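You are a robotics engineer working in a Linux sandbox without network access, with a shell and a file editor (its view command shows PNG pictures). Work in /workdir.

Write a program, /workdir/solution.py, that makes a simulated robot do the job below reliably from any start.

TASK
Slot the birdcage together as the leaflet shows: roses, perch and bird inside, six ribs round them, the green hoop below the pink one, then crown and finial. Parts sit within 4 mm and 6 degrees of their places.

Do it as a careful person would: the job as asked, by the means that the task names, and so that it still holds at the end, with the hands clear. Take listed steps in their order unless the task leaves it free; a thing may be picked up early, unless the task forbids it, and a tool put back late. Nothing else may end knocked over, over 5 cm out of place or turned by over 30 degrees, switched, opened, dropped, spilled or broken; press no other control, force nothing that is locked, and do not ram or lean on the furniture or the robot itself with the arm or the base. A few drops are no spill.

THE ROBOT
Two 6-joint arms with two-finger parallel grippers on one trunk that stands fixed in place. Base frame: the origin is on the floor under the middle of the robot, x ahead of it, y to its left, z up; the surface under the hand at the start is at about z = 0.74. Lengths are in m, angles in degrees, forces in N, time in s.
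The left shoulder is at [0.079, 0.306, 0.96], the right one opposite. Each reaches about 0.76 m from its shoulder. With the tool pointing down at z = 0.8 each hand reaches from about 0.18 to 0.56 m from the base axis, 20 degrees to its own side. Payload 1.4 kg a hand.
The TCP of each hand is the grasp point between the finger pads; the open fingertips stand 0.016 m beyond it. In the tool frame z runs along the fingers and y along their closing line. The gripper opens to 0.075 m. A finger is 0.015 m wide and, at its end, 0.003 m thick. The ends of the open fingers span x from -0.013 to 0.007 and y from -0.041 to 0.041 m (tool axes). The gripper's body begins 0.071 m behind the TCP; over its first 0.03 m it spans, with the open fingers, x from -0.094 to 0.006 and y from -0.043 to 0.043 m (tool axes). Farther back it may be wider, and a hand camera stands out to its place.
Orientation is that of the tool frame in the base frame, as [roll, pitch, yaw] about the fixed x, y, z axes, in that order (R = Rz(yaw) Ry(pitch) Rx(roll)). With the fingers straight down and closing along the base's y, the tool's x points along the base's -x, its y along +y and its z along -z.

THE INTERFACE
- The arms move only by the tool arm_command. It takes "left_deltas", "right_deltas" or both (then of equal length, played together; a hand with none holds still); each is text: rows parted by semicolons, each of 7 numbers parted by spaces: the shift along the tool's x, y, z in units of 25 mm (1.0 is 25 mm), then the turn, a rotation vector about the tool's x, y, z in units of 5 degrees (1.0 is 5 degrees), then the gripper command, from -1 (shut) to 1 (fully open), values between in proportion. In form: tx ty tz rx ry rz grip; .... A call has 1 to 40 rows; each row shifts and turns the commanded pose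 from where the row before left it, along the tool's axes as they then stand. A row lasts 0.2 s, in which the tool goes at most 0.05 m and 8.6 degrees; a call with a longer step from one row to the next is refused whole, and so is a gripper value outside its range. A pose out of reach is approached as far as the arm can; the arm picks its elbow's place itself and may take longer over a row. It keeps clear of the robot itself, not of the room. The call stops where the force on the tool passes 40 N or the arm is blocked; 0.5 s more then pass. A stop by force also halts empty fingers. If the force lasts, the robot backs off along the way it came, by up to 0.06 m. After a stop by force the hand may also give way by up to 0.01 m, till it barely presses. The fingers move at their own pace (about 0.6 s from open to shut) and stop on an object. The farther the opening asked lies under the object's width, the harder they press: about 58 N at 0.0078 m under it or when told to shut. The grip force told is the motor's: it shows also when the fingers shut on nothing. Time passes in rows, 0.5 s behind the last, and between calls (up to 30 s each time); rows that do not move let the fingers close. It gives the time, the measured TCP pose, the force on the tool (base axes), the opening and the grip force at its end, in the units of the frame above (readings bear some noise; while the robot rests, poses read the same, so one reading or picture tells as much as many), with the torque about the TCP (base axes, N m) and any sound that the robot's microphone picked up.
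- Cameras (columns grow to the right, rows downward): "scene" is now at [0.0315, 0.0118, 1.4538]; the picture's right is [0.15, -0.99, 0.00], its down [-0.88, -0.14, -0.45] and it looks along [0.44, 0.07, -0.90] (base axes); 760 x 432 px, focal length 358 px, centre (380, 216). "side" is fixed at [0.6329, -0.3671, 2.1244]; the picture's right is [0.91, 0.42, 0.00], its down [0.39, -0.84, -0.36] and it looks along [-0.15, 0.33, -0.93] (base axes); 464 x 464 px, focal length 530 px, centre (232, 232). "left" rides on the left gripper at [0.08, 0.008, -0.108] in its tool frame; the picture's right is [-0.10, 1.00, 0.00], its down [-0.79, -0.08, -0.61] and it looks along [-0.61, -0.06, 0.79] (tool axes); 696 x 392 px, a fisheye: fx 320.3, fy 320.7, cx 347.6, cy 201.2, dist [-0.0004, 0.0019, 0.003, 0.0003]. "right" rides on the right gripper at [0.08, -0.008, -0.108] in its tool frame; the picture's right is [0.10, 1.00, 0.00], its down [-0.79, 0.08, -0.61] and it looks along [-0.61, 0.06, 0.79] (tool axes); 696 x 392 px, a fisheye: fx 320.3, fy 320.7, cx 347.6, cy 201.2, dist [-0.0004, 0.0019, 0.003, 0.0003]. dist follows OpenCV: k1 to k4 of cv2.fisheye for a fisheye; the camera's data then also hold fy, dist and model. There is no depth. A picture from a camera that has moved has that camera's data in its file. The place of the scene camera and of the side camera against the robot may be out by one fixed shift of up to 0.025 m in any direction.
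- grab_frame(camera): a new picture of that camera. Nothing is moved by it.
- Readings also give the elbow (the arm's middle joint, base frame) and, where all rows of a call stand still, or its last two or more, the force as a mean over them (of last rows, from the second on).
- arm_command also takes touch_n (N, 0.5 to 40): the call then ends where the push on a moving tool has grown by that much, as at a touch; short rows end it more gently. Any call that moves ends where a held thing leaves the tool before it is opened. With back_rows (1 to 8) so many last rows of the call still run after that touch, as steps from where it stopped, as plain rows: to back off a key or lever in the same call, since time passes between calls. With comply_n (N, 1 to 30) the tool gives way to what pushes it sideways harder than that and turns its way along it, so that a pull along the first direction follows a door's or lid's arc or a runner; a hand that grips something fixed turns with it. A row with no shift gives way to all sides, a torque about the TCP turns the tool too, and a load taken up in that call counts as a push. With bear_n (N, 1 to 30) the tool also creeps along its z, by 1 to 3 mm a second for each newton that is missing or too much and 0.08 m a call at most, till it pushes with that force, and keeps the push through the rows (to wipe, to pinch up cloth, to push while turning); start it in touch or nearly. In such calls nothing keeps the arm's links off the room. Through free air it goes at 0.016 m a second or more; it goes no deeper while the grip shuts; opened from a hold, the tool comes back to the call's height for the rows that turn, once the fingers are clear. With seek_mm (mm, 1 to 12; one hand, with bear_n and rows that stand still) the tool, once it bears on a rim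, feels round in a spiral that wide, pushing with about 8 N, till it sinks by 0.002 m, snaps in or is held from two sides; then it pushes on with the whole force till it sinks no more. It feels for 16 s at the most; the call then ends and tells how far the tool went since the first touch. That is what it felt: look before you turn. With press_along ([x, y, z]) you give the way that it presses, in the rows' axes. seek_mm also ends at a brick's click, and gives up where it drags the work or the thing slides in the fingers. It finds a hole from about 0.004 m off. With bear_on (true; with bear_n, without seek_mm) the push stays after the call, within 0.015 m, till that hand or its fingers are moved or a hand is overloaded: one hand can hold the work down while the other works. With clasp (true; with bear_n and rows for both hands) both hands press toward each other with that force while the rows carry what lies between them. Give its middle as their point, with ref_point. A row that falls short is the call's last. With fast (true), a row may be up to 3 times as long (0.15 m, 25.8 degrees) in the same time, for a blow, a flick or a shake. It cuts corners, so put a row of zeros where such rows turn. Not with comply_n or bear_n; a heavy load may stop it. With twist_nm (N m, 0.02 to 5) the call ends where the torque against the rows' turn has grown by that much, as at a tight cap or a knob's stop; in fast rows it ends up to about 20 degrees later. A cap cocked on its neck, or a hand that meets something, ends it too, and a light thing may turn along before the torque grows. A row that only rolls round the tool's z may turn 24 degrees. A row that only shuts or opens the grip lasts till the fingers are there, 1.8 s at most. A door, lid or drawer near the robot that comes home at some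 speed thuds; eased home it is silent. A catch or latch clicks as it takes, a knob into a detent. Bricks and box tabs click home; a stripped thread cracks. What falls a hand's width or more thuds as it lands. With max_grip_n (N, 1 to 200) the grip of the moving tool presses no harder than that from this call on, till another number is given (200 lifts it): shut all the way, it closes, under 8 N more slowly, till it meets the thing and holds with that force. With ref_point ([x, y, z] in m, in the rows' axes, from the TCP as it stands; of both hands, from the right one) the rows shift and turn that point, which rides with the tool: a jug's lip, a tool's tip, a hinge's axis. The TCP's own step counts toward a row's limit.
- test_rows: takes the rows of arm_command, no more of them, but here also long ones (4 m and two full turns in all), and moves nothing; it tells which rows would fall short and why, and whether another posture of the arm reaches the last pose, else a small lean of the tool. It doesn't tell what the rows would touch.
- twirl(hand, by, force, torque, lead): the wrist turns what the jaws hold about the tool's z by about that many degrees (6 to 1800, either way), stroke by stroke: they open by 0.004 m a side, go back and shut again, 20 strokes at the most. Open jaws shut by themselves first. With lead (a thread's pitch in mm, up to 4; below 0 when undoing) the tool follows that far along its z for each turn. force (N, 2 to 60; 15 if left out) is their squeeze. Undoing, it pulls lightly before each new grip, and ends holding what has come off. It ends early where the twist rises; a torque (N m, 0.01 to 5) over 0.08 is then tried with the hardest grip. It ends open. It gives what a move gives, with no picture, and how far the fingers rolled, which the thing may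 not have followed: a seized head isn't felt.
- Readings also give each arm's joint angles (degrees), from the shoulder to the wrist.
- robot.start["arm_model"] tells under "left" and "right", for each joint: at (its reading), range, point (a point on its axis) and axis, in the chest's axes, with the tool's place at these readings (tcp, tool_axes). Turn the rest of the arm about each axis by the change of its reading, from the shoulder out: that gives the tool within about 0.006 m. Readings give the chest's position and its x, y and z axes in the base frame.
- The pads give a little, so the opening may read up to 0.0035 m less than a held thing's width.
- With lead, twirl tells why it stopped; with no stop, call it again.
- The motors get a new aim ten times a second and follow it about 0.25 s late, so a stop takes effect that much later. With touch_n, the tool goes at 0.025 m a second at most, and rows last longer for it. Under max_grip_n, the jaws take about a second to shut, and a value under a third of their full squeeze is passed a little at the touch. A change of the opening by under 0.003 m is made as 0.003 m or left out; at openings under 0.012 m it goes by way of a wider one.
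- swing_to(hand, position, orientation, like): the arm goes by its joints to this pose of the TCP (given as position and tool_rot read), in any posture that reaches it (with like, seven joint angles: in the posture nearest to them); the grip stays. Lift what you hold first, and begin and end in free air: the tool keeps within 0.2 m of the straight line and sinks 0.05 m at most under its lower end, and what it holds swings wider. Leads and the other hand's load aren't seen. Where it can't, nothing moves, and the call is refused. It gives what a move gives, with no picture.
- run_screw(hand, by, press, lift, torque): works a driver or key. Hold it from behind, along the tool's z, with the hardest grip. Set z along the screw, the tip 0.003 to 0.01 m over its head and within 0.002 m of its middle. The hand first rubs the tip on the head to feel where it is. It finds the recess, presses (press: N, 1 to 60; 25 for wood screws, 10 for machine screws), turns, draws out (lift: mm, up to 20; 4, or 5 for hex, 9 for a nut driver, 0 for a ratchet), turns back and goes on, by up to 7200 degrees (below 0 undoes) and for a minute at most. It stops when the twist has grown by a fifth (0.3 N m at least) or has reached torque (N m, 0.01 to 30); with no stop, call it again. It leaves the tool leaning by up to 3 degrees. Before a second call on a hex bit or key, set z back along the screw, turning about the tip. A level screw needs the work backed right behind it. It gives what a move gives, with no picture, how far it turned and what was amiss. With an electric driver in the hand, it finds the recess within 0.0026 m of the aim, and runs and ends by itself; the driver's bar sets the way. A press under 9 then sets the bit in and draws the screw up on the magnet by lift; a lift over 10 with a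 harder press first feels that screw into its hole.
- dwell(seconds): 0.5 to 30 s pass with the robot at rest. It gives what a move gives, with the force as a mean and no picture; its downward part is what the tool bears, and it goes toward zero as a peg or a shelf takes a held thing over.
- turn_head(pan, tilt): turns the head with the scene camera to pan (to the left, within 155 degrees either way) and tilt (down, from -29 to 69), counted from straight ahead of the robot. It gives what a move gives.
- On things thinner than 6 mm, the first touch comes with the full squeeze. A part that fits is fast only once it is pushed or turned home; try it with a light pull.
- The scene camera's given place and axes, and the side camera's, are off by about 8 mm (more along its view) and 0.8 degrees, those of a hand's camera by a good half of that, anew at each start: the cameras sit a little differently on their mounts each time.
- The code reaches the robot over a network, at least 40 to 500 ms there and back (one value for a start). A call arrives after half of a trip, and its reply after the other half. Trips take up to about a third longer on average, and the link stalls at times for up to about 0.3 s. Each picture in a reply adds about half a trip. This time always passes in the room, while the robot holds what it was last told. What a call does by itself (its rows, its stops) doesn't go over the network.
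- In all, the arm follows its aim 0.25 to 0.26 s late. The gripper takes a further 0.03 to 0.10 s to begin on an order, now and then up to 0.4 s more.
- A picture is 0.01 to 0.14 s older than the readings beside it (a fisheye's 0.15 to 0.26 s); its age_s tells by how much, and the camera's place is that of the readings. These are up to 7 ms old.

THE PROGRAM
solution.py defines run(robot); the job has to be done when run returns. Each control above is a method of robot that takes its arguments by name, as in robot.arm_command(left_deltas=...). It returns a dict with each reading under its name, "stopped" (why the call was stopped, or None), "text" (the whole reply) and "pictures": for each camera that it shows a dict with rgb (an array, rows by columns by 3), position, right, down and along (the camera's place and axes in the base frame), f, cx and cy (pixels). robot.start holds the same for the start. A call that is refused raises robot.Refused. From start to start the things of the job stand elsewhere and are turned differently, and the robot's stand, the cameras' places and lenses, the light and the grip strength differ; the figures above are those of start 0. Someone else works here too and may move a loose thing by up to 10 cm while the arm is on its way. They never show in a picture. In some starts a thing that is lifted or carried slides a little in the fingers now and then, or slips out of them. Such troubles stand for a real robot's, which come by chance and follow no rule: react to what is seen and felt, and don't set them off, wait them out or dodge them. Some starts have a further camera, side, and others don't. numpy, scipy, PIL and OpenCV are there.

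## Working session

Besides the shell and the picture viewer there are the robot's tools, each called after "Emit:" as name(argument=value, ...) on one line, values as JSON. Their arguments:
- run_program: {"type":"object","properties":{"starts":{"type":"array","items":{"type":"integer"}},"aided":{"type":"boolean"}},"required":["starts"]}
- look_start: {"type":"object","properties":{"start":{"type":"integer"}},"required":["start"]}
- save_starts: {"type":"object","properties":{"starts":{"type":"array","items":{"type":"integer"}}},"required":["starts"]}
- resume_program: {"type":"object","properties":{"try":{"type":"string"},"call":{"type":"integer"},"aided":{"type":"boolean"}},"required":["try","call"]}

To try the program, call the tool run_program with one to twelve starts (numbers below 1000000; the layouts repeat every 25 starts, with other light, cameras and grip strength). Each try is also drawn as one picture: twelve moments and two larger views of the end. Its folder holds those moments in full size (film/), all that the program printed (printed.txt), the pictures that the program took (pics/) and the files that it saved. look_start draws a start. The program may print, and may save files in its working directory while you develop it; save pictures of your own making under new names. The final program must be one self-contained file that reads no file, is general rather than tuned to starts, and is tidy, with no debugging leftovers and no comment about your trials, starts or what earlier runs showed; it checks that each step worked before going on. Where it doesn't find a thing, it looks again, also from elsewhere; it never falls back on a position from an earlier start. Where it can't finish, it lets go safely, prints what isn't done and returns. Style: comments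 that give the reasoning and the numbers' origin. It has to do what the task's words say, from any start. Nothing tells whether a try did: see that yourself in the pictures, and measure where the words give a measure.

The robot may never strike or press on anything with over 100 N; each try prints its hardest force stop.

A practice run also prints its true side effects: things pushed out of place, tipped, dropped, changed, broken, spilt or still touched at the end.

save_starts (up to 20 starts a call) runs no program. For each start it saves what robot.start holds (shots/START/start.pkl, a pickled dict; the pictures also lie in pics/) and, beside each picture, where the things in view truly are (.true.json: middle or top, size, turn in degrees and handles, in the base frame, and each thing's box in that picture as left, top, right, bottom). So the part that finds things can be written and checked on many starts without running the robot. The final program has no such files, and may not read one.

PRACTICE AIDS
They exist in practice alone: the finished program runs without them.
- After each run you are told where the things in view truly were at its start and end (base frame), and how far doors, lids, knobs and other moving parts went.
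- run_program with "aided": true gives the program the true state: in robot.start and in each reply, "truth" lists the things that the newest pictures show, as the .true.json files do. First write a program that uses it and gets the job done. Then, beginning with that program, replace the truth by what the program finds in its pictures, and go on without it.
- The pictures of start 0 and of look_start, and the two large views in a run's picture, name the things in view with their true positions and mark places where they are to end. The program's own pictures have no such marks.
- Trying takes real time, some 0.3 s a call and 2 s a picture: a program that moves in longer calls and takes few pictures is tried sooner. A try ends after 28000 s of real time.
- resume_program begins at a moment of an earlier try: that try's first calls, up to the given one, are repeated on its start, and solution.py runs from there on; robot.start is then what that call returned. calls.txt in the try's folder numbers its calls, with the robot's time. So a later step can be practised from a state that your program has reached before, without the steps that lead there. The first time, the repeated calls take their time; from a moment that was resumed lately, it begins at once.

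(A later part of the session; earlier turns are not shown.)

```bash
cd /workdir && ls && wc -l src/*.py tools/*.py xl.py
```

```text
__pycache__
pics
plan2.py
runs
shots
solution.py
src
start0
tools
v
xl.py
   75 src/a_geom.py
   67 src/b_view.py
  155 src/c_board.py
   64 src/d_arm.py
   19 tools/cam.py
   15 tools/crop.py
   21 tools/env.py
   59 tools/g0.py
   21 tools/kin0.py
   24 tools/meas.py
   10 tools/mont.py
   12 tools/t1.py
   27 tools/t10.py
   10 tools/t2.py
   10 tools/t3.py
   12 tools/t4.py
    4 tools/t5.py
   10 tools/t6.py
    6 tools/t7.py
   12 tools/t8.py
    5 tools/t9.py
   16 tools/truth.py
    4 tools/up.py
   62 xl.py
  720 total
```

```bash
cd /workdir && cat src/a_geom.py src/b_view.py src/c_board.py src/d_arm.py
```

```text
import itertools

import cv2
import numpy as np
from scipy.spatial import ConvexHull, cKDTree
from scipy.spatial.transform import Rotation

# ----------------------------------------------------------------------------------------------
# Poses. Lengths are in mm and angles in degrees throughout; a pose is a 4 x 4 matrix.
# ----------------------------------------------------------------------------------------------

X, Y, Z = np.eye(3)


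def unit(v):
    v = np.asarray(v, float)
    return v / (np.linalg.norm(v, axis=-1, keepdims=True) + 1e-12)


def turn(vector):
    """Rotation matrix of a rotation vector in degrees."""
    return cv2.Rodrigues(np.radians(np.asarray(vector, float)))[0]


def turn_of(R):
    return np.degrees(Rotation.from_matrix(R).as_rotvec())


def pose(R=None, p=(0, 0, 0)):
    T = np.eye(4)
    if R is not None:
        T[:3, :3] = R
    T[:3, 3] = p
    return T


def inverse(T):
    return pose(T[:3, :3].T, -T[:3, :3].T @ T[:3, 3])


def carry(T, points):
    return np.asarray(points, float) @ T[:3, :3].T + T[:3, 3]


def shifted(T, by):
    return pose(T[:3, :3], T[:3, 3] + by)


def nudged(T, step, about=None):
    """T turned by step[3:] about a point (its own origin by default) and shifted by step[:3]."""
    about = T[:3, 3] if about is None else about
    R = turn(step[3:])
    return pose(R @ T[:3, :3], R @ (T[:3, 3] - about) + about + step[:3])


def step_between(A, B):
    """The step that nudges A into B."""
    return np.r_[B[:3, 3] - A[:3, 3], turn_of(B[:3, :3] @ A[:3, :3].T)]


def angle_between(a, b):
    return np.degrees(np.arccos(np.clip(np.sum(unit(a) * unit(b), -1), -1, 1)))


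def swing(a, b):
    """The smallest rotation that takes direction a to direction b."""
    axis = np.cross(a, b)
    if np.linalg.norm(axis) < 1e-9:
        axis = np.cross(a, [0.3, 0.5, 0.8])
    return turn(unit(axis) * angle_between(a, b))


def heading(degrees):
    a = np.radians(degrees)
    return np.stack([np.cos(a), np.sin(a), np.zeros_like(a)], -1)


# ----------------------------------------------------------------------------------------------
# Pictures
# ----------------------------------------------------------------------------------------------

class View:
    """A picture with its lens, and the camera's pose T in whatever frame is being worked in."""

    def __init__(self, picture):
        self.rgb = np.asarray(picture["rgb"], np.float32)
        self.height, self.width = self.rgb.shape[:2]
        self.f = np.array([picture["f"], picture.get("fy", picture["f"])], float)
        self.centre = np.array([picture["cx"], picture["cy"]], float)
        self.dist = picture.get("dist")
        u, _, vt = np.linalg.svd(np.c_[picture["right"], picture["down"], picture["along"]])
        self.told = pose(u @ vt, np.asarray(picture["position"], float) * 1000)
        self.T = self.told.copy()

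    def _bend(self, angle):
        k, a2 = self.dist, angle * angle
        return 1 + a2 * (k[0] + a2 * (k[1] + a2 * (k[2] + a2 * k[3])))

    def pixels(self, points, T=None):
        T = self.T if T is None else T
        c = (np.asarray(points, float) - T[:3, 3]) @ T[:3, :3]
        if self.dist is None:
            scale = 1 / np.maximum(c[..., 2], 1e-3)
        else:
            r = np.hypot(c[..., 0], c[..., 1]) + 1e-9
            angle = np.arctan2(r, c[..., 2])
            scale = angle * self._bend(angle) / r
        return c[..., :2] * scale[..., None] * self.f + self.centre

    def own_rays(self, pixels):
        """Unit rays in the camera's axes."""
        m = (np.asarray(pixels, float) - self.centre) / self.f
        if self.dist is None:
            return unit(np.concatenate([m, np.ones_like(m[..., :1])], -1))
        r = angle = np.linalg.norm(m, axis=-1, keepdims=True) + 1e-9
        for _ in range(4):
            angle = r / self._bend(angle)
        return np.concatenate([m / r * np.sin(angle), np.cos(angle)], -1)

    def rays(self, pixels):
        return self.own_rays(pixels) @ self.T[:3, :3].T

    def on_level(self, pixels, z):
        """Where the rays of these pixels meet the level plane at height z."""
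        d = self.rays(pixels)
        return self.T[:3, 3] + d * (z - self.T[2, 3]) / np.minimum(d[..., 2:], -1e-3)

    def shows(self, pixels, margin=3):
        inside = ((pixels >= margin) & (pixels <= [self.width - 1 - margin, self.height - 1 - margin])).all(-1)
        if self.dist is not None:
            # The fisheye's image circle ends about 350 px from the centre.
            inside &= np.linalg.norm(pixels - self.centre, axis=-1) < 335
        return inside


def sample(image, pixels):
    """Bilinear look-up at an array of pixels of any shape."""
    flat = np.clip(pixels.reshape(-1, 2), -10, 2000).astype(np.float32)
    width = 512
    padded = np.resize(flat, (-(-max(len(flat), 1) // width), width, 2)) if len(flat) else np.zeros((1, 1, 2), "f")
    out = cv2.remap(image, padded, None, cv2.INTER_LINEAR, borderMode=cv2.BORDER_REPLICATE)
    return out.reshape((-1,) + image.shape[2:])[:len(flat)].reshape(pixels.shape[:-1] + image.shape[2:])


# ----------------------------------------------------------------------------------------------
# The craft board. Its frame is the one that all work is done in: origin on the mat under the middle
# of the cage floor, x away from the robot, z up. The sizes were measured against the mat's grid.
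# ----------------------------------------------------------------------------------------------

MAT = (-215, 145, -450, 450)              # x from, x to, y from, y to
MAT_THICKNESS = 6
CELL = 20                                 # grid pitch; every fifth line is bold
BOLD_LINE = np.array([125.0, 430.0])      # x and y of one bold line each
FLOOR_RADIUS, FLOOR_TOP = 82, 25
RACK, RACK_TOP = (-35, 5, 125, 395), 20
STRIP, STRIP_TOP = (-179, -151, -140, 200), 12


def in_box(p, box, grow=0.0):
    return ((p[..., 0] > box[0] - grow) & (p[..., 0] < box[1] + grow)
            & (p[..., 1] > box[2] - grow) & (p[..., 1] < box[3] + grow))


def mat_mask(view):
    """The mat is the only teal thing: green well over red, blue between the two."""
    r, g, b = cv2.split(cv2.GaussianBlur(view.rgb, (0, 0), 1.2) + 4)
    return (g > 1.14 * r) & (g > 0.99 * b) & (b > 0.93 * r) & (g > 20)


def sees_mat(eye, rays):
    """Which rays end on bare mat, given the fixtures that stand on it."""
    slope = rays[:, :2] / np.maximum(-rays[:, 2:], 1e-3)
    bare = in_box(eye[:2] + slope * (eye[2] + MAT_THICKNESS / 2), MAT, 1.0)
    for share in (0, 0.5, 1):
        bare &= np.hypot(*(eye[:2] + slope * (eye[2] - share * FLOOR_TOP)).T) > FLOOR_RADIUS
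        bare &= ~in_box(eye[:2] + slope * (eye[2] - share * RACK_TOP), RACK)
        bare &= ~in_box(eye[:2] + slope * (eye[2] - share * STRIP_TOP), STRIP)
    return bare


def grid_points(view, mat):
    """Sub-pixel points on the grid's lines: pixel, the line's direction there, contrast."""
    light = cv2.GaussianBlur(np.log(view.rgb @ np.float32([0.4, 0.4, 0.2]) + 10), (0, 0), 1.0)
    gy, gx = np.gradient(light)
    (gxy, gxx), gyy = np.gradient(gx), np.gradient(gy, axis=0)
    ridge = np.hypot((gxx - gyy) / 2, gxy) - (gxx + gyy) / 2
    weight = np.maximum(ridge, 0)
    across = 0.5 * np.arctan2(cv2.GaussianBlur(-2 * gxy * weight, (0, 0), 1.5),
                              cv2.GaussianBlur((gyy - gxx) * weight, (0, 0), 1.5))
    nx, ny = np.cos(across), np.sin(across)
    off = (gx * nx + gy * ny) / np.maximum(ridge, 1e-6)
    keep = cv2.erode(mat.astype(np.uint8), np.ones((5, 5), np.uint8)) > 0
    if keep.any():
        keep &= ridge > max(2.5 * np.median(np.abs(ridge[keep])), 0.004)
    keep &= (np.abs(off * nx) < 0.55) & (np.abs(off * ny) < 0.55)
    y, x = np.nonzero(keep)
    normal = np.c_[nx[keep], ny[keep]]
    return np.c_[x, y] + off[keep, None] * normal, normal[:, ::-1] * [1, -1], ridge[keep]


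def fit_grid(view, guess, points, trust):
    """The camera's pose against the grid, up to whole cells, starting near guess.

    trust is the guess's spread (mm, degrees). Returns the pose, its covariance, the share of the points
    that fit, and for each axis the evidence for the five places that the bold lines could have."""
    pixels, along, contrast = points
    rays = view.own_rays(pixels)
    planes = unit(np.cross(rays, view.own_rays(pixels + along)))
    R = guess[:3, :3]
    keep = rays @ R[2] < -0.2
    # Each line's plane through the camera holds the board's x or y axis; that alone gives the rotation.
    for spread in (8, 6, 4, 3, 3):
        normals = planes @ R.T
        axis = (np.abs(normals[:, 1]) > np.abs(normals[:, 0])).astype(int)  # the coordinate that it fixes
        runs = np.eye(3)[1 - axis]
        skew, J = np.degrees(np.sum(normals * runs, 1)), np.cross(normals, runs)
        w, pull = keep / (1 + (skew / spread) ** 2) ** 2, 300 / trust[1] ** 2
        R = turn(-np.linalg.solve((J.T * w) @ J + pull * np.eye(3),
                                  (J.T * w) @ skew + pull * turn_of(R @ guess[:3, :3].T))) @ R
    keep &= np.abs(skew) < 10
    rays, axis, contrast = rays[keep], axis[keep], contrast[keep]
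    if min(np.sum(axis == 0), np.sum(axis == 1)) < 40:
        return None
    # Height and phase come from the best-filled patch; from there the fit grows outward.
    each, D, height = np.arange(len(rays)), rays @ R.T, guess[2, 3]
    flat = D[:, :2] / -D[:, 2:]
    patches = np.exp(-np.sum((flat - flat[::len(flat) // 60 + 1, None]) ** 2, -1) * (height / 45) ** 2) * D[:, 2] ** 2
    patch = patches[np.minimum(patches @ (axis == 0), patches @ (axis == 1)).argmax()]
    heights = height + np.linspace(-1, 1, 41) * min(2.5 * trust[0], 0.15 * height + 5)
    waves = patch * np.exp(2j * np.pi / CELL * heights[:, None] * flat[each, axis])
    waves = np.array([waves[:, axis == a].sum(1) for a in (0, 1)])
    best = np.abs(waves).sum(0).argmax()
    xy = BOLD_LINE - np.angle(waves[:, best]) * CELL / 2 / np.pi
    T = seed = pose(R, [*(xy + CELL * np.round((guess[:2, 3] - xy) / CELL)), heights[best]])
    prior, H, gate = np.diag(np.repeat([12.0, 2.0], 3) ** -2), None, patch / patch.max()
    for spread in (4, 3, 3, 2, 2, 2, 1.5, 1.5, 1, 1, 0.7, 0.7, 0.7):
        D = rays @ T[:3, :3].T
        reach = T[2, 3] / np.maximum(-D[:, 2], 0.05)
        P = D * reach[:, None]
        place = (P + T[:3, 3])[each, axis] - BOLD_LINE[axis]
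        line = np.round(place / CELL)
        N = np.eye(3)[axis]
        N[:, 2] = D[each, axis] / np.maximum(-D[:, 2], 0.05)
        scale = view.f[0] / reach / np.linalg.norm(N, axis=1)             # px per mm across the line
        J = np.c_[N, np.radians(np.cross(P, N))]
        if H is not None:
            gate = np.sum(J @ np.linalg.inv(H) * J, 1) * spread ** 2 < 1.5
        J, miss, wide = J * scale[:, None], (place - CELL * line) * scale, scale * CELL > 7
        w = gate * wide / (1 + (miss / spread) ** 2) ** 2
        H = (J.T * w) @ J + prior * 16 * spread ** 2
        T = nudged(T, -np.linalg.solve(H, (J.T * w) @ miss + prior * 16 * spread ** 2 @ step_between(seed, T)))
    fits = wide & (np.abs(miss) < 0.8)
    if min(np.sum(fits & (axis == 0)), np.sum(fits & (axis == 1))) < 30:
        return None
    bold = np.zeros((2, 5))
    for a in (0, 1):
        on = fits & (axis == a)
        level = np.log(contrast[on] / scale[on] ** 0.5)
        for k in range(5):
            those = line[on] % 5 == k
            if 0 < those.sum() < len(those):
                bold[a, k] = (level[those].mean() - level[~those].mean()) * those.sum() / (those.sum() + 40)
    return T, np.linalg.inv(H), fits.sum() / wide.sum(), bold


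def locate_camera(view, guess, trust):
    """The camera's true pose in the board's frame and its covariance, or None where the mat doesn't tell."""
    mat = mat_mask(view)
    points = grid_points(view, mat)
    if len(points[0]) < 150:
        return None
    best = None
    for lean in ((0, 0), (1.5, 0), (-1.5, 0), (0, 1.5), (0, -1.5)):
        fit = fit_grid(view, nudged(guess, np.r_[0, 0, 0, lean, 0]), points, trust if best is None else (trust[0], 0.3))
        if fit is not None and (best is None or fit[2] > best[2]):
            best = fit
        if best is not None and best[2] > 0.8:
            break
    if best is None or best[2] < 0.62:
        return None
    T, covariance, _, bold = best
    # Which cell it is: mat colour must not show where a fixture or the table should, and the bold lines must fit.
    v, u = np.mgrid[2:view.height:5, 2:view.width:5].reshape(2, -1)
    rays = view.own_rays(np.c_[u, v]) @ T[:3, :3].T
    use = (rays[:, 2] < -0.12) & (view.rgb[v, u].max(1) > 45)
    rays, teal = rays[use], mat[v, u][use]
    span = int(np.clip(np.ceil(2.5 * trust[0] / CELL), 1, 3))
    costs = {}
    for i, j in itertools.product(range(-span, span + 1), repeat=2):
        eye = T[:3, 3] + [CELL * i, CELL * j, 0]
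        bare = sees_mat(eye, rays)
        costs[i, j] = (np.sum(teal & ~bare) + 0.25 * np.sum(bare & ~teal) - 100 * (bold[0, -i % 5] + bold[1, -j % 5])
                       + 4 * np.sum(((eye - guess[:3, 3])[:2] / trust[0]) ** 2))
    first, second = sorted(costs, key=costs.get)[:2]
    if costs[second] - costs[first] < 15:
        return None
    return shifted(T, [CELL * first[0], CELL * first[1], 0]), covariance


# ----------------------------------------------------------------------------------------------
# The arms. Link lengths are those of robot.start["arm_model"]; poses here are in the base frame.
# Joints: azimuth, shoulder, elbow, wrist pitch, wrist yaw, roll.
# ----------------------------------------------------------------------------------------------

HANDS = ("left", "right")
OTHER = {"left": "right", "right": "left"}
SHOULDER = {"left": np.array([60.0, 300, 960]), "right": np.array([60.0, -300, 960])}
SHOULDER_OUT, UPPER_ARM, WRIST_LINK = 20, 264, 74
FOREARM, FOREARM_BEND = np.hypot(245, 60), np.arctan2(60, 245)
WRIST_TO_TCP = np.array([44, 0, 166.3])
JOINT_LOW = np.array([-140, -88, 14, -88, -88, -118.0])   # an elbow under 14 degrees is past stretched
JOINT_HIGH = np.array([140, 118, 175, 88, 88, 118.0])


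def about(axis, radians):
    """Rotation matrices about one coordinate axis, for an array of angles."""
    c, s = np.cos(radians), np.sin(radians)
    i, j = (axis + 1) % 3, (axis + 2) % 3
    R = np.zeros(np.shape(radians) + (3, 3))
    R[..., axis, axis], R[..., i, i], R[..., j, j], R[..., j, i], R[..., i, j] = 1, c, c, s, -s
    return R


def joints_for(hand, T):
    """Joint angles for an array of tool poses, and how many degrees each stays clear of the limits."""
    R, wrist = T[..., :3, :3], T[..., :3, 3] - T[..., :3, :3] @ WRIST_TO_TCP - SHOULDER[hand]
    azimuth = np.arctan2(wrist[..., 1], wrist[..., 0])
    R = about(2, -azimuth) @ R
    yaw, pitch = np.arcsin(np.clip(R[..., 1, 2], -1, 1)), np.arctan2(-R[..., 2, 2], R[..., 0, 2])
    out = np.hypot(wrist[..., 0], wrist[..., 1]) - SHOULDER_OUT - WRIST_LINK * np.cos(pitch)
    up = wrist[..., 2] + WRIST_LINK * np.sin(pitch)
    span = np.hypot(out, up)
    inner = np.arccos(np.clip((UPPER_ARM ** 2 + FOREARM ** 2 - span ** 2) / (2 * UPPER_ARM * FOREARM), -1, 1))
    shoulder = np.arctan2(out, up) - np.arctan2(FOREARM * np.sin(inner), UPPER_ARM - FOREARM * np.cos(inner))
    elbow = np.pi - inner + FOREARM_BEND
    rest = about(1, -np.pi / 2) @ about(2, -yaw) @ about(1, -pitch) @ R
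    q = np.degrees(np.stack([azimuth, shoulder, elbow, pitch - shoulder - elbow + np.pi / 2, yaw,
                             np.arctan2(rest[..., 1, 0], rest[..., 0, 0])], -1))
    room = np.minimum(q - JOINT_LOW, JOINT_HIGH - q)
    room[..., 2] -= 15 * (q[..., 2] < 60)                 # near full stretch a few mm cost many degrees
    return q, room.min(-1)


def chain(hand, joints):
    """A point on each joint's axis, the axes, and the tool's pose."""
    q = np.radians(joints)
    plane = about(2, q[0])
    slope, pitch = q[1] + q[2] - np.pi / 2 - FOREARM_BEND, q[1] + q[2] + q[3] - np.pi / 2
    links = np.array([[0, 0, 0], [SHOULDER_OUT, 0, 0], UPPER_ARM * np.array([np.sin(q[1]), 0, np.cos(q[1])]),
                      FOREARM * np.array([np.cos(slope), 0, -np.sin(slope)]),
                      WRIST_LINK * np.array([np.cos(pitch), 0, -np.sin(pitch)]), [0, 0, 0]])
    points = SHOULDER[hand] + np.cumsum(links, 0) @ plane.T
    wrist = plane @ about(1, pitch)
    R = wrist @ about(2, q[4]) @ about(1, np.pi / 2) @ about(2, q[5])
    axes = np.array([Z, plane[:, 1], plane[:, 1], plane[:, 1], wrist[:, 2], R[:, 2]])
    return points, axes, pose(R, points[5] + R @ WRIST_TO_TCP)


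def tool_turn(towards, tilt, roll=0.0):
    """The tool leaning from straight down towards a heading, its camera behind and below when roll is 0."""
    return turn(Z * towards) @ turn(-Y * tilt) @ turn(Y * 180) @ turn(Z * roll)
```

```bash
cd /workdir && cat tools/env.py tools/t10.py xl.py tools/crop.py tools/mont.py tools/truth.py; ls shots/0 shots/0/pics; ls runs; cat start0/pics/000_scene.json | head -50
```

```text
import sys,glob,pickle,time,json,os
for _f in sorted(glob.glob('/workdir/src/*.py')): exec(compile(open(_f).read(),_f,'exec'))
np.set_printoptions(precision=2,suppress=True,linewidth=200)
def rundir(run):
    a=str(run).split('s'); return sorted(glob.glob(f'/workdir/runs/{int(a[0]):03d}_start'+(a[1] if len(a)>1 else '*')))[0]
def load(run,n): return pickle.load(open(f'{rundir(run)}/shot{int(n):03d}.pkl','rb'))
def start(s): return pickle.load(open(f'/workdir/shots/{s}/start.pkl','rb'))
def truth(s):
    out={}
    for f in sorted(glob.glob(f'/workdir/shots/{s%25}/pics/*.true.json')):
        for t in json.load(open(f))['things']: out[(t['name'],tuple(t['centre']))]=t
    return list(out.values())
def true_board(s):
    t=[t for t in truth(s) if t['name']=='green hoop'][0]; c=np.array(t['centre'])*1000
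    return pose(p=[c[0]-10,c[1]+187,746])
def read_pose(rd,h): return pose(Rotation.from_euler('xyz',rd[h+'_tool_rot'],degrees=True).as_matrix(),np.array(rd[h+'_position'])*1000)
_s=open('/workdir/tools/meas.py').read(); exec(_s[_s.index('def ortho'):_s.index('def loc6')])
def loc(run,n):
    d=load(run,n); v=View(d['pic']); B=true_board(int(rundir(run).split('start')[1])); g=inverse(B)@v.told
    r=locate_camera(v,g,(12,3)); v.T=r[0] if r else g; v.ok=r is not None; v.read=d['read']; v.tool=inverse(B)@read_pose(d['read'],d['cam']) if d['cam'] in('left','right') else None; v.guess=g; v.hand=d['cam']
    return v
exec(open('/workdir/tools/env.py').read())
from scipy.optimize import least_squares
for run,N in(('6',21),('7s4',27),('7s29',27)):
  B=true_board(int(rundir(run).split('start')[1])); D=[]
  for n in range(1,N+1):
    if load(run,n)['cam']=='scene' or (run=='6' and n>=19) : continue
    v=loc(run,n)
    if v.ok: D.append((n,v.hand,B@v.tool,B@v.T,inverse(v.tool)@v.guess))
  for h in HANDS:
    d=[x for x in D if x[1]==h]
    if len(d)<6: continue
    rows=[];ys=[]
    for n,_,Tt,Tc,M in d:
        q,_=joints_for(h,Tt); P,A,T=chain(h,q); assert np.abs(T-Tt).max()<1e-6
        C=Tt@M; c=C[:3,3]; J=np.c_[np.radians(np.cross(A,c-P)),A].T
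        g=np.cross(np.array([P[2],P[3],Tt[:3,3]-Tt[:3,:3]@[44,0,100]])[None]-P[:,None],-Z)  # lever
        mass=np.array([[0,0,0],[1.5,1,1],[0,1,1],[0,0,1],[0,0,1],[0,0,.3]])
        tau=(np.einsum('jmk,jk->jm',g,A)*mass).sum(1); tau=tau/np.array([1,1000,500,150,150,20])
        Mo=np.zeros((6,6)); Mo[:3,:3]=Mo[3:,3:]=Tt[:3,:3]
        Bo=np.eye(6); Bo[:3,3:]=np.radians(np.cross(np.eye(3),c-B[:3,3])).T
        rows.append((J,J*tau,Mo,Bo,J*np.radians(q-[0,30,90,30,0,0]))); ys.append(step_between(C,Tc))
    y=np.concatenate(ys); w=np.tile([1/.5]*3+[1/.1]*3,len(d))
    for name,use in(('off+mount',(0,2)),('+grav',(0,1,2)),('+base',(0,1,2,3)),('+gain',(0,1,2,3,4))):
        sd=np.concatenate([[[3]*6,[1]*6,[5]*3+[.5]*3,[5]*3+[1]*3,[1]*6][k] for k in use])
        A=np.vstack([np.hstack([r[k] for k in use]) for r in rows])
        x=np.linalg.solve((A.T*w*w)@A+np.diag(1/sd**2.),(A.T*w*w)@y); r=(y-A@x).reshape(-1,6)
        print(run,h,len(d),name,'rms',r.std(0),'x',x.round(1))
import numpy as np, time, pickle
from scipy.spatial.transform import Rotation as Rot
def rpy(v): return Rot.from_euler('xyz',v,degrees=True).as_matrix()
def rv(v): return Rot.from_rotvec(v).as_matrix()
def logR(R): return Rot.from_matrix(R).as_rotvec()
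DOWN=np.diag([-1.,1,-1])
def tool(yaw=0,tilt=0,roll=0):
    # tilt>0: fingers point outward (along heading yaw)
    return rpy([0,0,yaw])@rpy([0,-tilt,0])@DOWN@rpy([0,0,roll])
class X:
    def __init__(s,robot):
        s.r=robot; s.last=robot.start; s.log=[robot.start]
        s.cmd={h:s.pose(h) for h in('left','right')}; s.grip={'left':1,'right':1}
    def shot(s,h,tag=''):
        t=time.time(); r=s.r.grab_frame(camera=h); s.n=getattr(s,'n',0)+1
        pickle.dump(dict(pic=r['pictures'][h],cam=h,tag=tag,read={k:v for k,v in s.last.items() if k!='pictures'},truth=r.get('truth')),open('shot%03d.pkl'%s.n,'wb'))
        print('shot',s.n,h,tag,'%.1fs'%(time.time()-t))
    def pose(s,h): return np.array(s.last[h+'_position']),rpy(s.last[h+'_tool_rot'])
    def rows(s,p0,R0,p1,R1,g,v=0.03,w=7,n=None):
        a=logR(R0.T@R1)
        if n is None: n=int(max(1,np.ceil(np.linalg.norm(p1-p0)/v),np.ceil(np.degrees(np.linalg.norm(a))/w)))
        out=[];R=R0
        for i in range(n):
            d=R.T@(p1-p0)/n/0.025
            out.append(list(d)+list(np.degrees(a)/n/5)+[g]); R=R@rv(a/n)
        return out
    def send(s,h,rows,**k):
        t=time.time()
        r=s.r.arm_command(**{h+'_deltas':'; '.join(' '.join('%.4f'%x for x in q) for q in rows)},**k)
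        s.last=r; s.log.append(r); s.dt=time.time()-t
        return r
    def go(s,h,p,R,g=None,v=0.03,frm='cmd',**k):
        if g is not None: s.grip[h]=g
        p=np.array(p,float)
        p0,R0=s.cmd[h] if frm=='cmd' else s.pose(h)
        r=s.send(h,s.rows(p0,R0,p,R,s.grip[h],v),**k); s.cmd[h]=(p,R)
        q,Q=s.pose(h)
        print(h,'go',p.round(4),'err mm',((q-p)*1000).round(1),'deg',np.degrees(logR(Q@R.T)).round(1),'F',r[h+'_wrist_force'],r['stopped'],list(r['pictures']),'%.1fs'%s.dt,r['clock'])
        return r

SH={'left':0.3,'right':-0.3}
L1=0.264; L2=np.hypot(.245,.06); A2=np.arctan2(.06,.245)
def ik(h,p,R):
    """returns (q[6] deg: az,q2,q4,q5,psi,roll), margin(deg)"""
    W=np.asarray(p)-0.1663*R[:,2]-0.044*R[:,0]
    az=np.arctan2(W[1]-SH[h],W[0]-0.06); r=np.hypot(W[1]-SH[h],W[0]-0.06)
    Ra=rv([0,0,-az])@R; z=Ra[:,2]
    psi=np.arcsin(np.clip(z[1],-1,1)); phi=np.arctan2(-z[2],z[0])
    a=r-0.02-0.074*np.cos(phi); b=W[2]-0.96+0.074*np.sin(phi)
    d=np.hypot(a,b); c=(L1*L1+L2*L2-d*d)/(2*L1*L2)
    if abs(c)>1: return None,-(d-L1-L2)*1000-10
    el=np.arccos(c); s=np.arctan2(a,b)-np.arcsin(L2*np.sin(el)/d)
    q4=np.pi-el+A2; q5=phi-s-(q4-np.pi/2)
    M=(rv([0,phi,0])@rv([0,0,psi])@np.array([[0,0,1.],[0,1,0],[-1,0,0]])).T@Ra
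    q=np.degrees([az,s,q4,q5,psi,np.arctan2(M[1,0],M[0,0])])
    m=min(88-abs(q[3]),88-abs(q[4]),118-abs(q[5]),175-q[2],q[2]-14,q[1]+88,118-q[1])
    return q,m
CAMP={'left':np.array([.08,.0076,-.1076]),'right':np.array([.08,-.0076,-.1078])}
def view(h,T,R,d,up=25):
    """TCP so that T is at distance d from the camera, `up` deg above the picture centre"""
    a=np.radians(37.6-up); v=np.array([-np.sin(a),0,np.cos(a)])
    return np.array(T)-R@(CAMP[h]+d*v)
import sys,cv2,pickle,numpy as np
# crop.py out cols size  run:n:cx:cy:half ...  (coordinates in the upright picture)
out,cols,S=sys.argv[1],int(sys.argv[2]),int(sys.argv[3]); ims=[]
import glob
for a in sys.argv[4:]:
    run,n,cx,cy,h=a.split(':'); cx,cy,h=float(cx),float(cy),float(h)
    run=glob.glob(f'/workdir/runs/{int(run):03d}_*')[0] if run.isdigit() else run
    d=pickle.load(open(f'{run}/shot{int(n):03d}.pkl','rb')); im=d['pic']['rgb'][:,:,::-1]
    if d['cam'] in('left','right'): im=im[::-1,::-1]
    k=2*h/S; M=np.array([[k,0,cx-h],[0,k,cy-h]])
    c=cv2.warpAffine(np.ascontiguousarray(im),M,(S,S),flags=cv2.INTER_CUBIC|cv2.WARP_INVERSE_MAP)
    c=(255*(c/255.)**0.8).astype(np.uint8)
    cv2.putText(c,n,(5,18),0,.6,(0,255,255),1); ims.append(c)
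while len(ims)%cols: ims.append(ims[0]*0)
cv2.imwrite(out,np.vstack([np.hstack(ims[i:i+cols]) for i in range(0,len(ims),cols)]))
import sys,cv2,pickle,numpy as np
# mont.py out run cols scale n n n   (hand pictures are turned upright)
out,run,cols,sc=sys.argv[1],sys.argv[2],int(sys.argv[3]),float(sys.argv[4]); ims=[]
for n in sys.argv[5:]:
    d=pickle.load(open(f'{run}/shot{int(n):03d}.pkl','rb')); im=d['pic']['rgb'][:,:,::-1]
    if d['cam'] in('left','right'): im=im[::-1,::-1]
    im=cv2.resize(np.ascontiguousarray(im),(int(696*sc),int(392*sc)),interpolation=cv2.INTER_CUBIC)
    cv2.putText(im,f"{n} {d.get('tag','')}",(5,18),0,.6,(0,255,255),2); ims.append(im)
while len(ims)%cols: ims.append(ims[0]*0)
cv2.imwrite(out,np.vstack([np.hstack(ims[i:i+cols]) for i in range(0,len(ims),cols)]))
import json,glob,pickle,sys
def things(s):
    out={}
    for f in sorted(glob.glob(f'/workdir/shots/{s}/pics/*.true.json')):
        for t in json.load(open(f))['things']:
            out[(t['name'],tuple(t['centre']))]=t
    return list(out.values())
if __name__=='__main__':
  for s in map(int,sys.argv[1:]):
    d=pickle.load(open(f'/workdir/shots/{s}/start.pkl','rb'))
    print('START',s,list(d['pictures']),d['left_position'],d['right_position'],d['head pan, tilt'], d['chest position'])
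    ribs=[t for t in things(s) if 'rib' in t['name']]
    print('   ribs',[(t['centre'][:2]) for t in ribs], set(t['yaw'] for t in ribs))
    for t in things(s):
        if 'rib' in t['name']: continue
        print('  ',t['name'],t['centre'],t['yaw'],t['tilt'],t['foot_top_z'],{k:v for k,v in t.items() if k not in('name','centre','yaw','tilt','foot_top_z','box','size')} or '')
shots/0:
pics
start.pkl

shots/0/pics:
000_left.json
000_left.png
000_left.true.json
000_right.json
000_right.png
000_right.true.json
000_scene.json
000_scene.png
000_scene.true.json
000_side.json
000_side.png
000_side.true.json
002_start1
004_start1
005_start9
006_start9
007_start29
007_start4
{"position": [0.0315, 0.0118, 1.4538], "right": [0.1509, -0.9885, 0.0], "down": [-0.8849, -0.1351, -0.4457], "along": [0.4406, 0.0673, -0.8952], "f": 357.8, "cx": 380.0, "cy": 216.0, "age_s": 0.041}
```

View /workdir/start0/pics/000_scene.png

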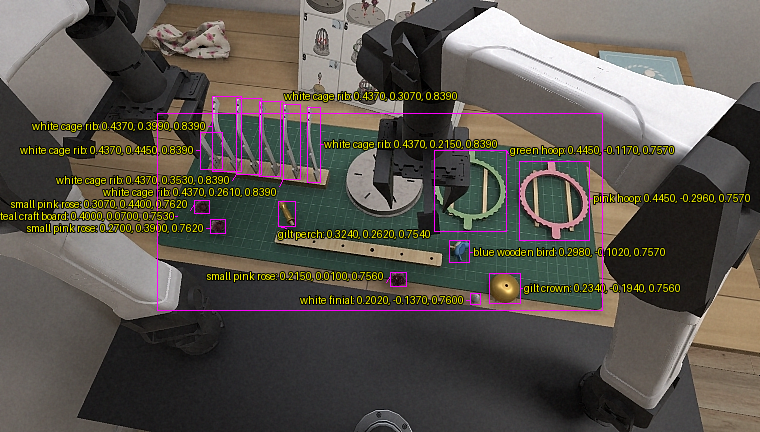

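View /workdir/start0/pics/000_side.png

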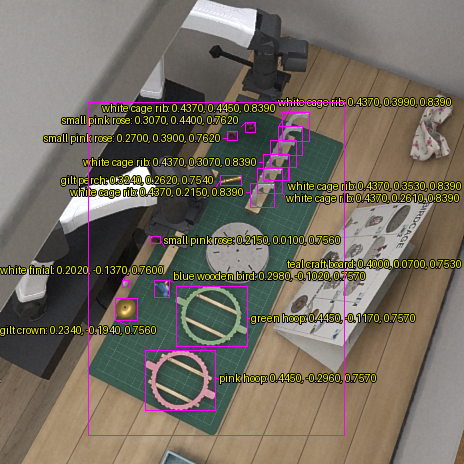

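View /workdir/start0/pics/000_right.png

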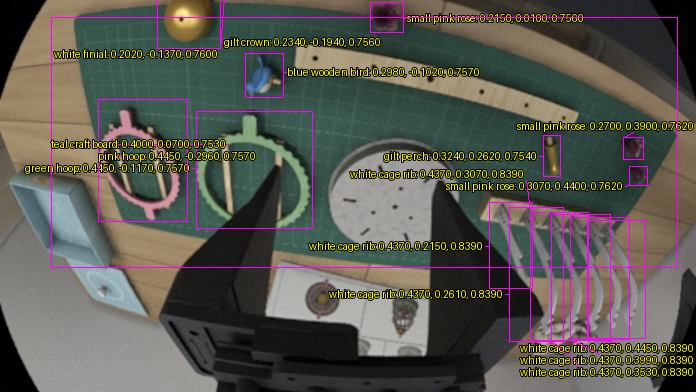

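```bash
cd /workdir && python tools/mont.py v/a.png runs/007_start4 2 1.2 20 21 22 23 && python tools/mont.py v/b.png runs/007_start4 2 1.1 14 15 16 19; cat tools/meas.py
```

```text
exec(open('/workdir/tools/g0.py').read().split("if __name__")[0])
def ortho(v,O,U,V,u0,u1,v0,v1,res,step=10,gamma=.7):
    """picture of the plane O+u*U+v*V; u to the right, v up; with ticks"""
    us=np.arange(u0,u1,res);vs=np.arange(v1,v0,-res)
    P=np.array(O,float)+us[None,:,None]*np.array(U,float)+vs[:,None,None]*np.array(V,float)
    px=v.pixels(P); im=cv2.remap(v.rgb,px.astype(np.float32),None,cv2.INTER_CUBIC)[:,:,::-1]
    im=(255*np.clip(im/255,0,1)**gamma).astype(np.uint8).copy()
    for u in np.arange(np.ceil(u0/step)*step,u1,step):
        cv2.putText(im,'%g'%u,(int((u-u0)/res)-8,im.shape[0]-3),0,.35,(0,255,255),1)
        for w in np.arange(np.ceil(v0/step)*step,v1,step):
            cv2.circle(im,(int(round((u-u0)/res)),int(round((v1-w)/res))),1,(0,0,255),-1)
    for w in np.arange(np.ceil(v0/step)*step,v1,step): cv2.putText(im,'%g'%w,(1,int((v1-w)/res)+4),0,.35,(0,255,255),1)
    return im
def tile(ims,cols,out='/workdir/v/a.png'):
    H=max(i.shape[0] for i in ims)
    rows=[]
    for k in range(0,len(ims),cols):
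        r=ims[k:k+cols];H=max(i.shape[0] for i in r); rows.append(np.hstack([np.pad(i,((0,H-i.shape[0]),(0,3),(0,0))) for i in r]))
    W=max(r.shape[1] for r in rows)
    cv2.imwrite(out,np.vstack([np.pad(r,((0,3),(0,W-r.shape[1]),(0,0))) for r in rows]))
def loc6(n):
    d=load(6,n); v=View(d['pic']); T0=inverse(pose(p=[435,-80,746]))@v.told
    T,o=grid_fit(v,T0); e=T[:3,3]-T0[:3,3]-([9,1,0] if d['cam']=='right' else [4,10,0]); T[:2,3]-=20*np.round(e[:2]/20); v.T=T
    return v
```

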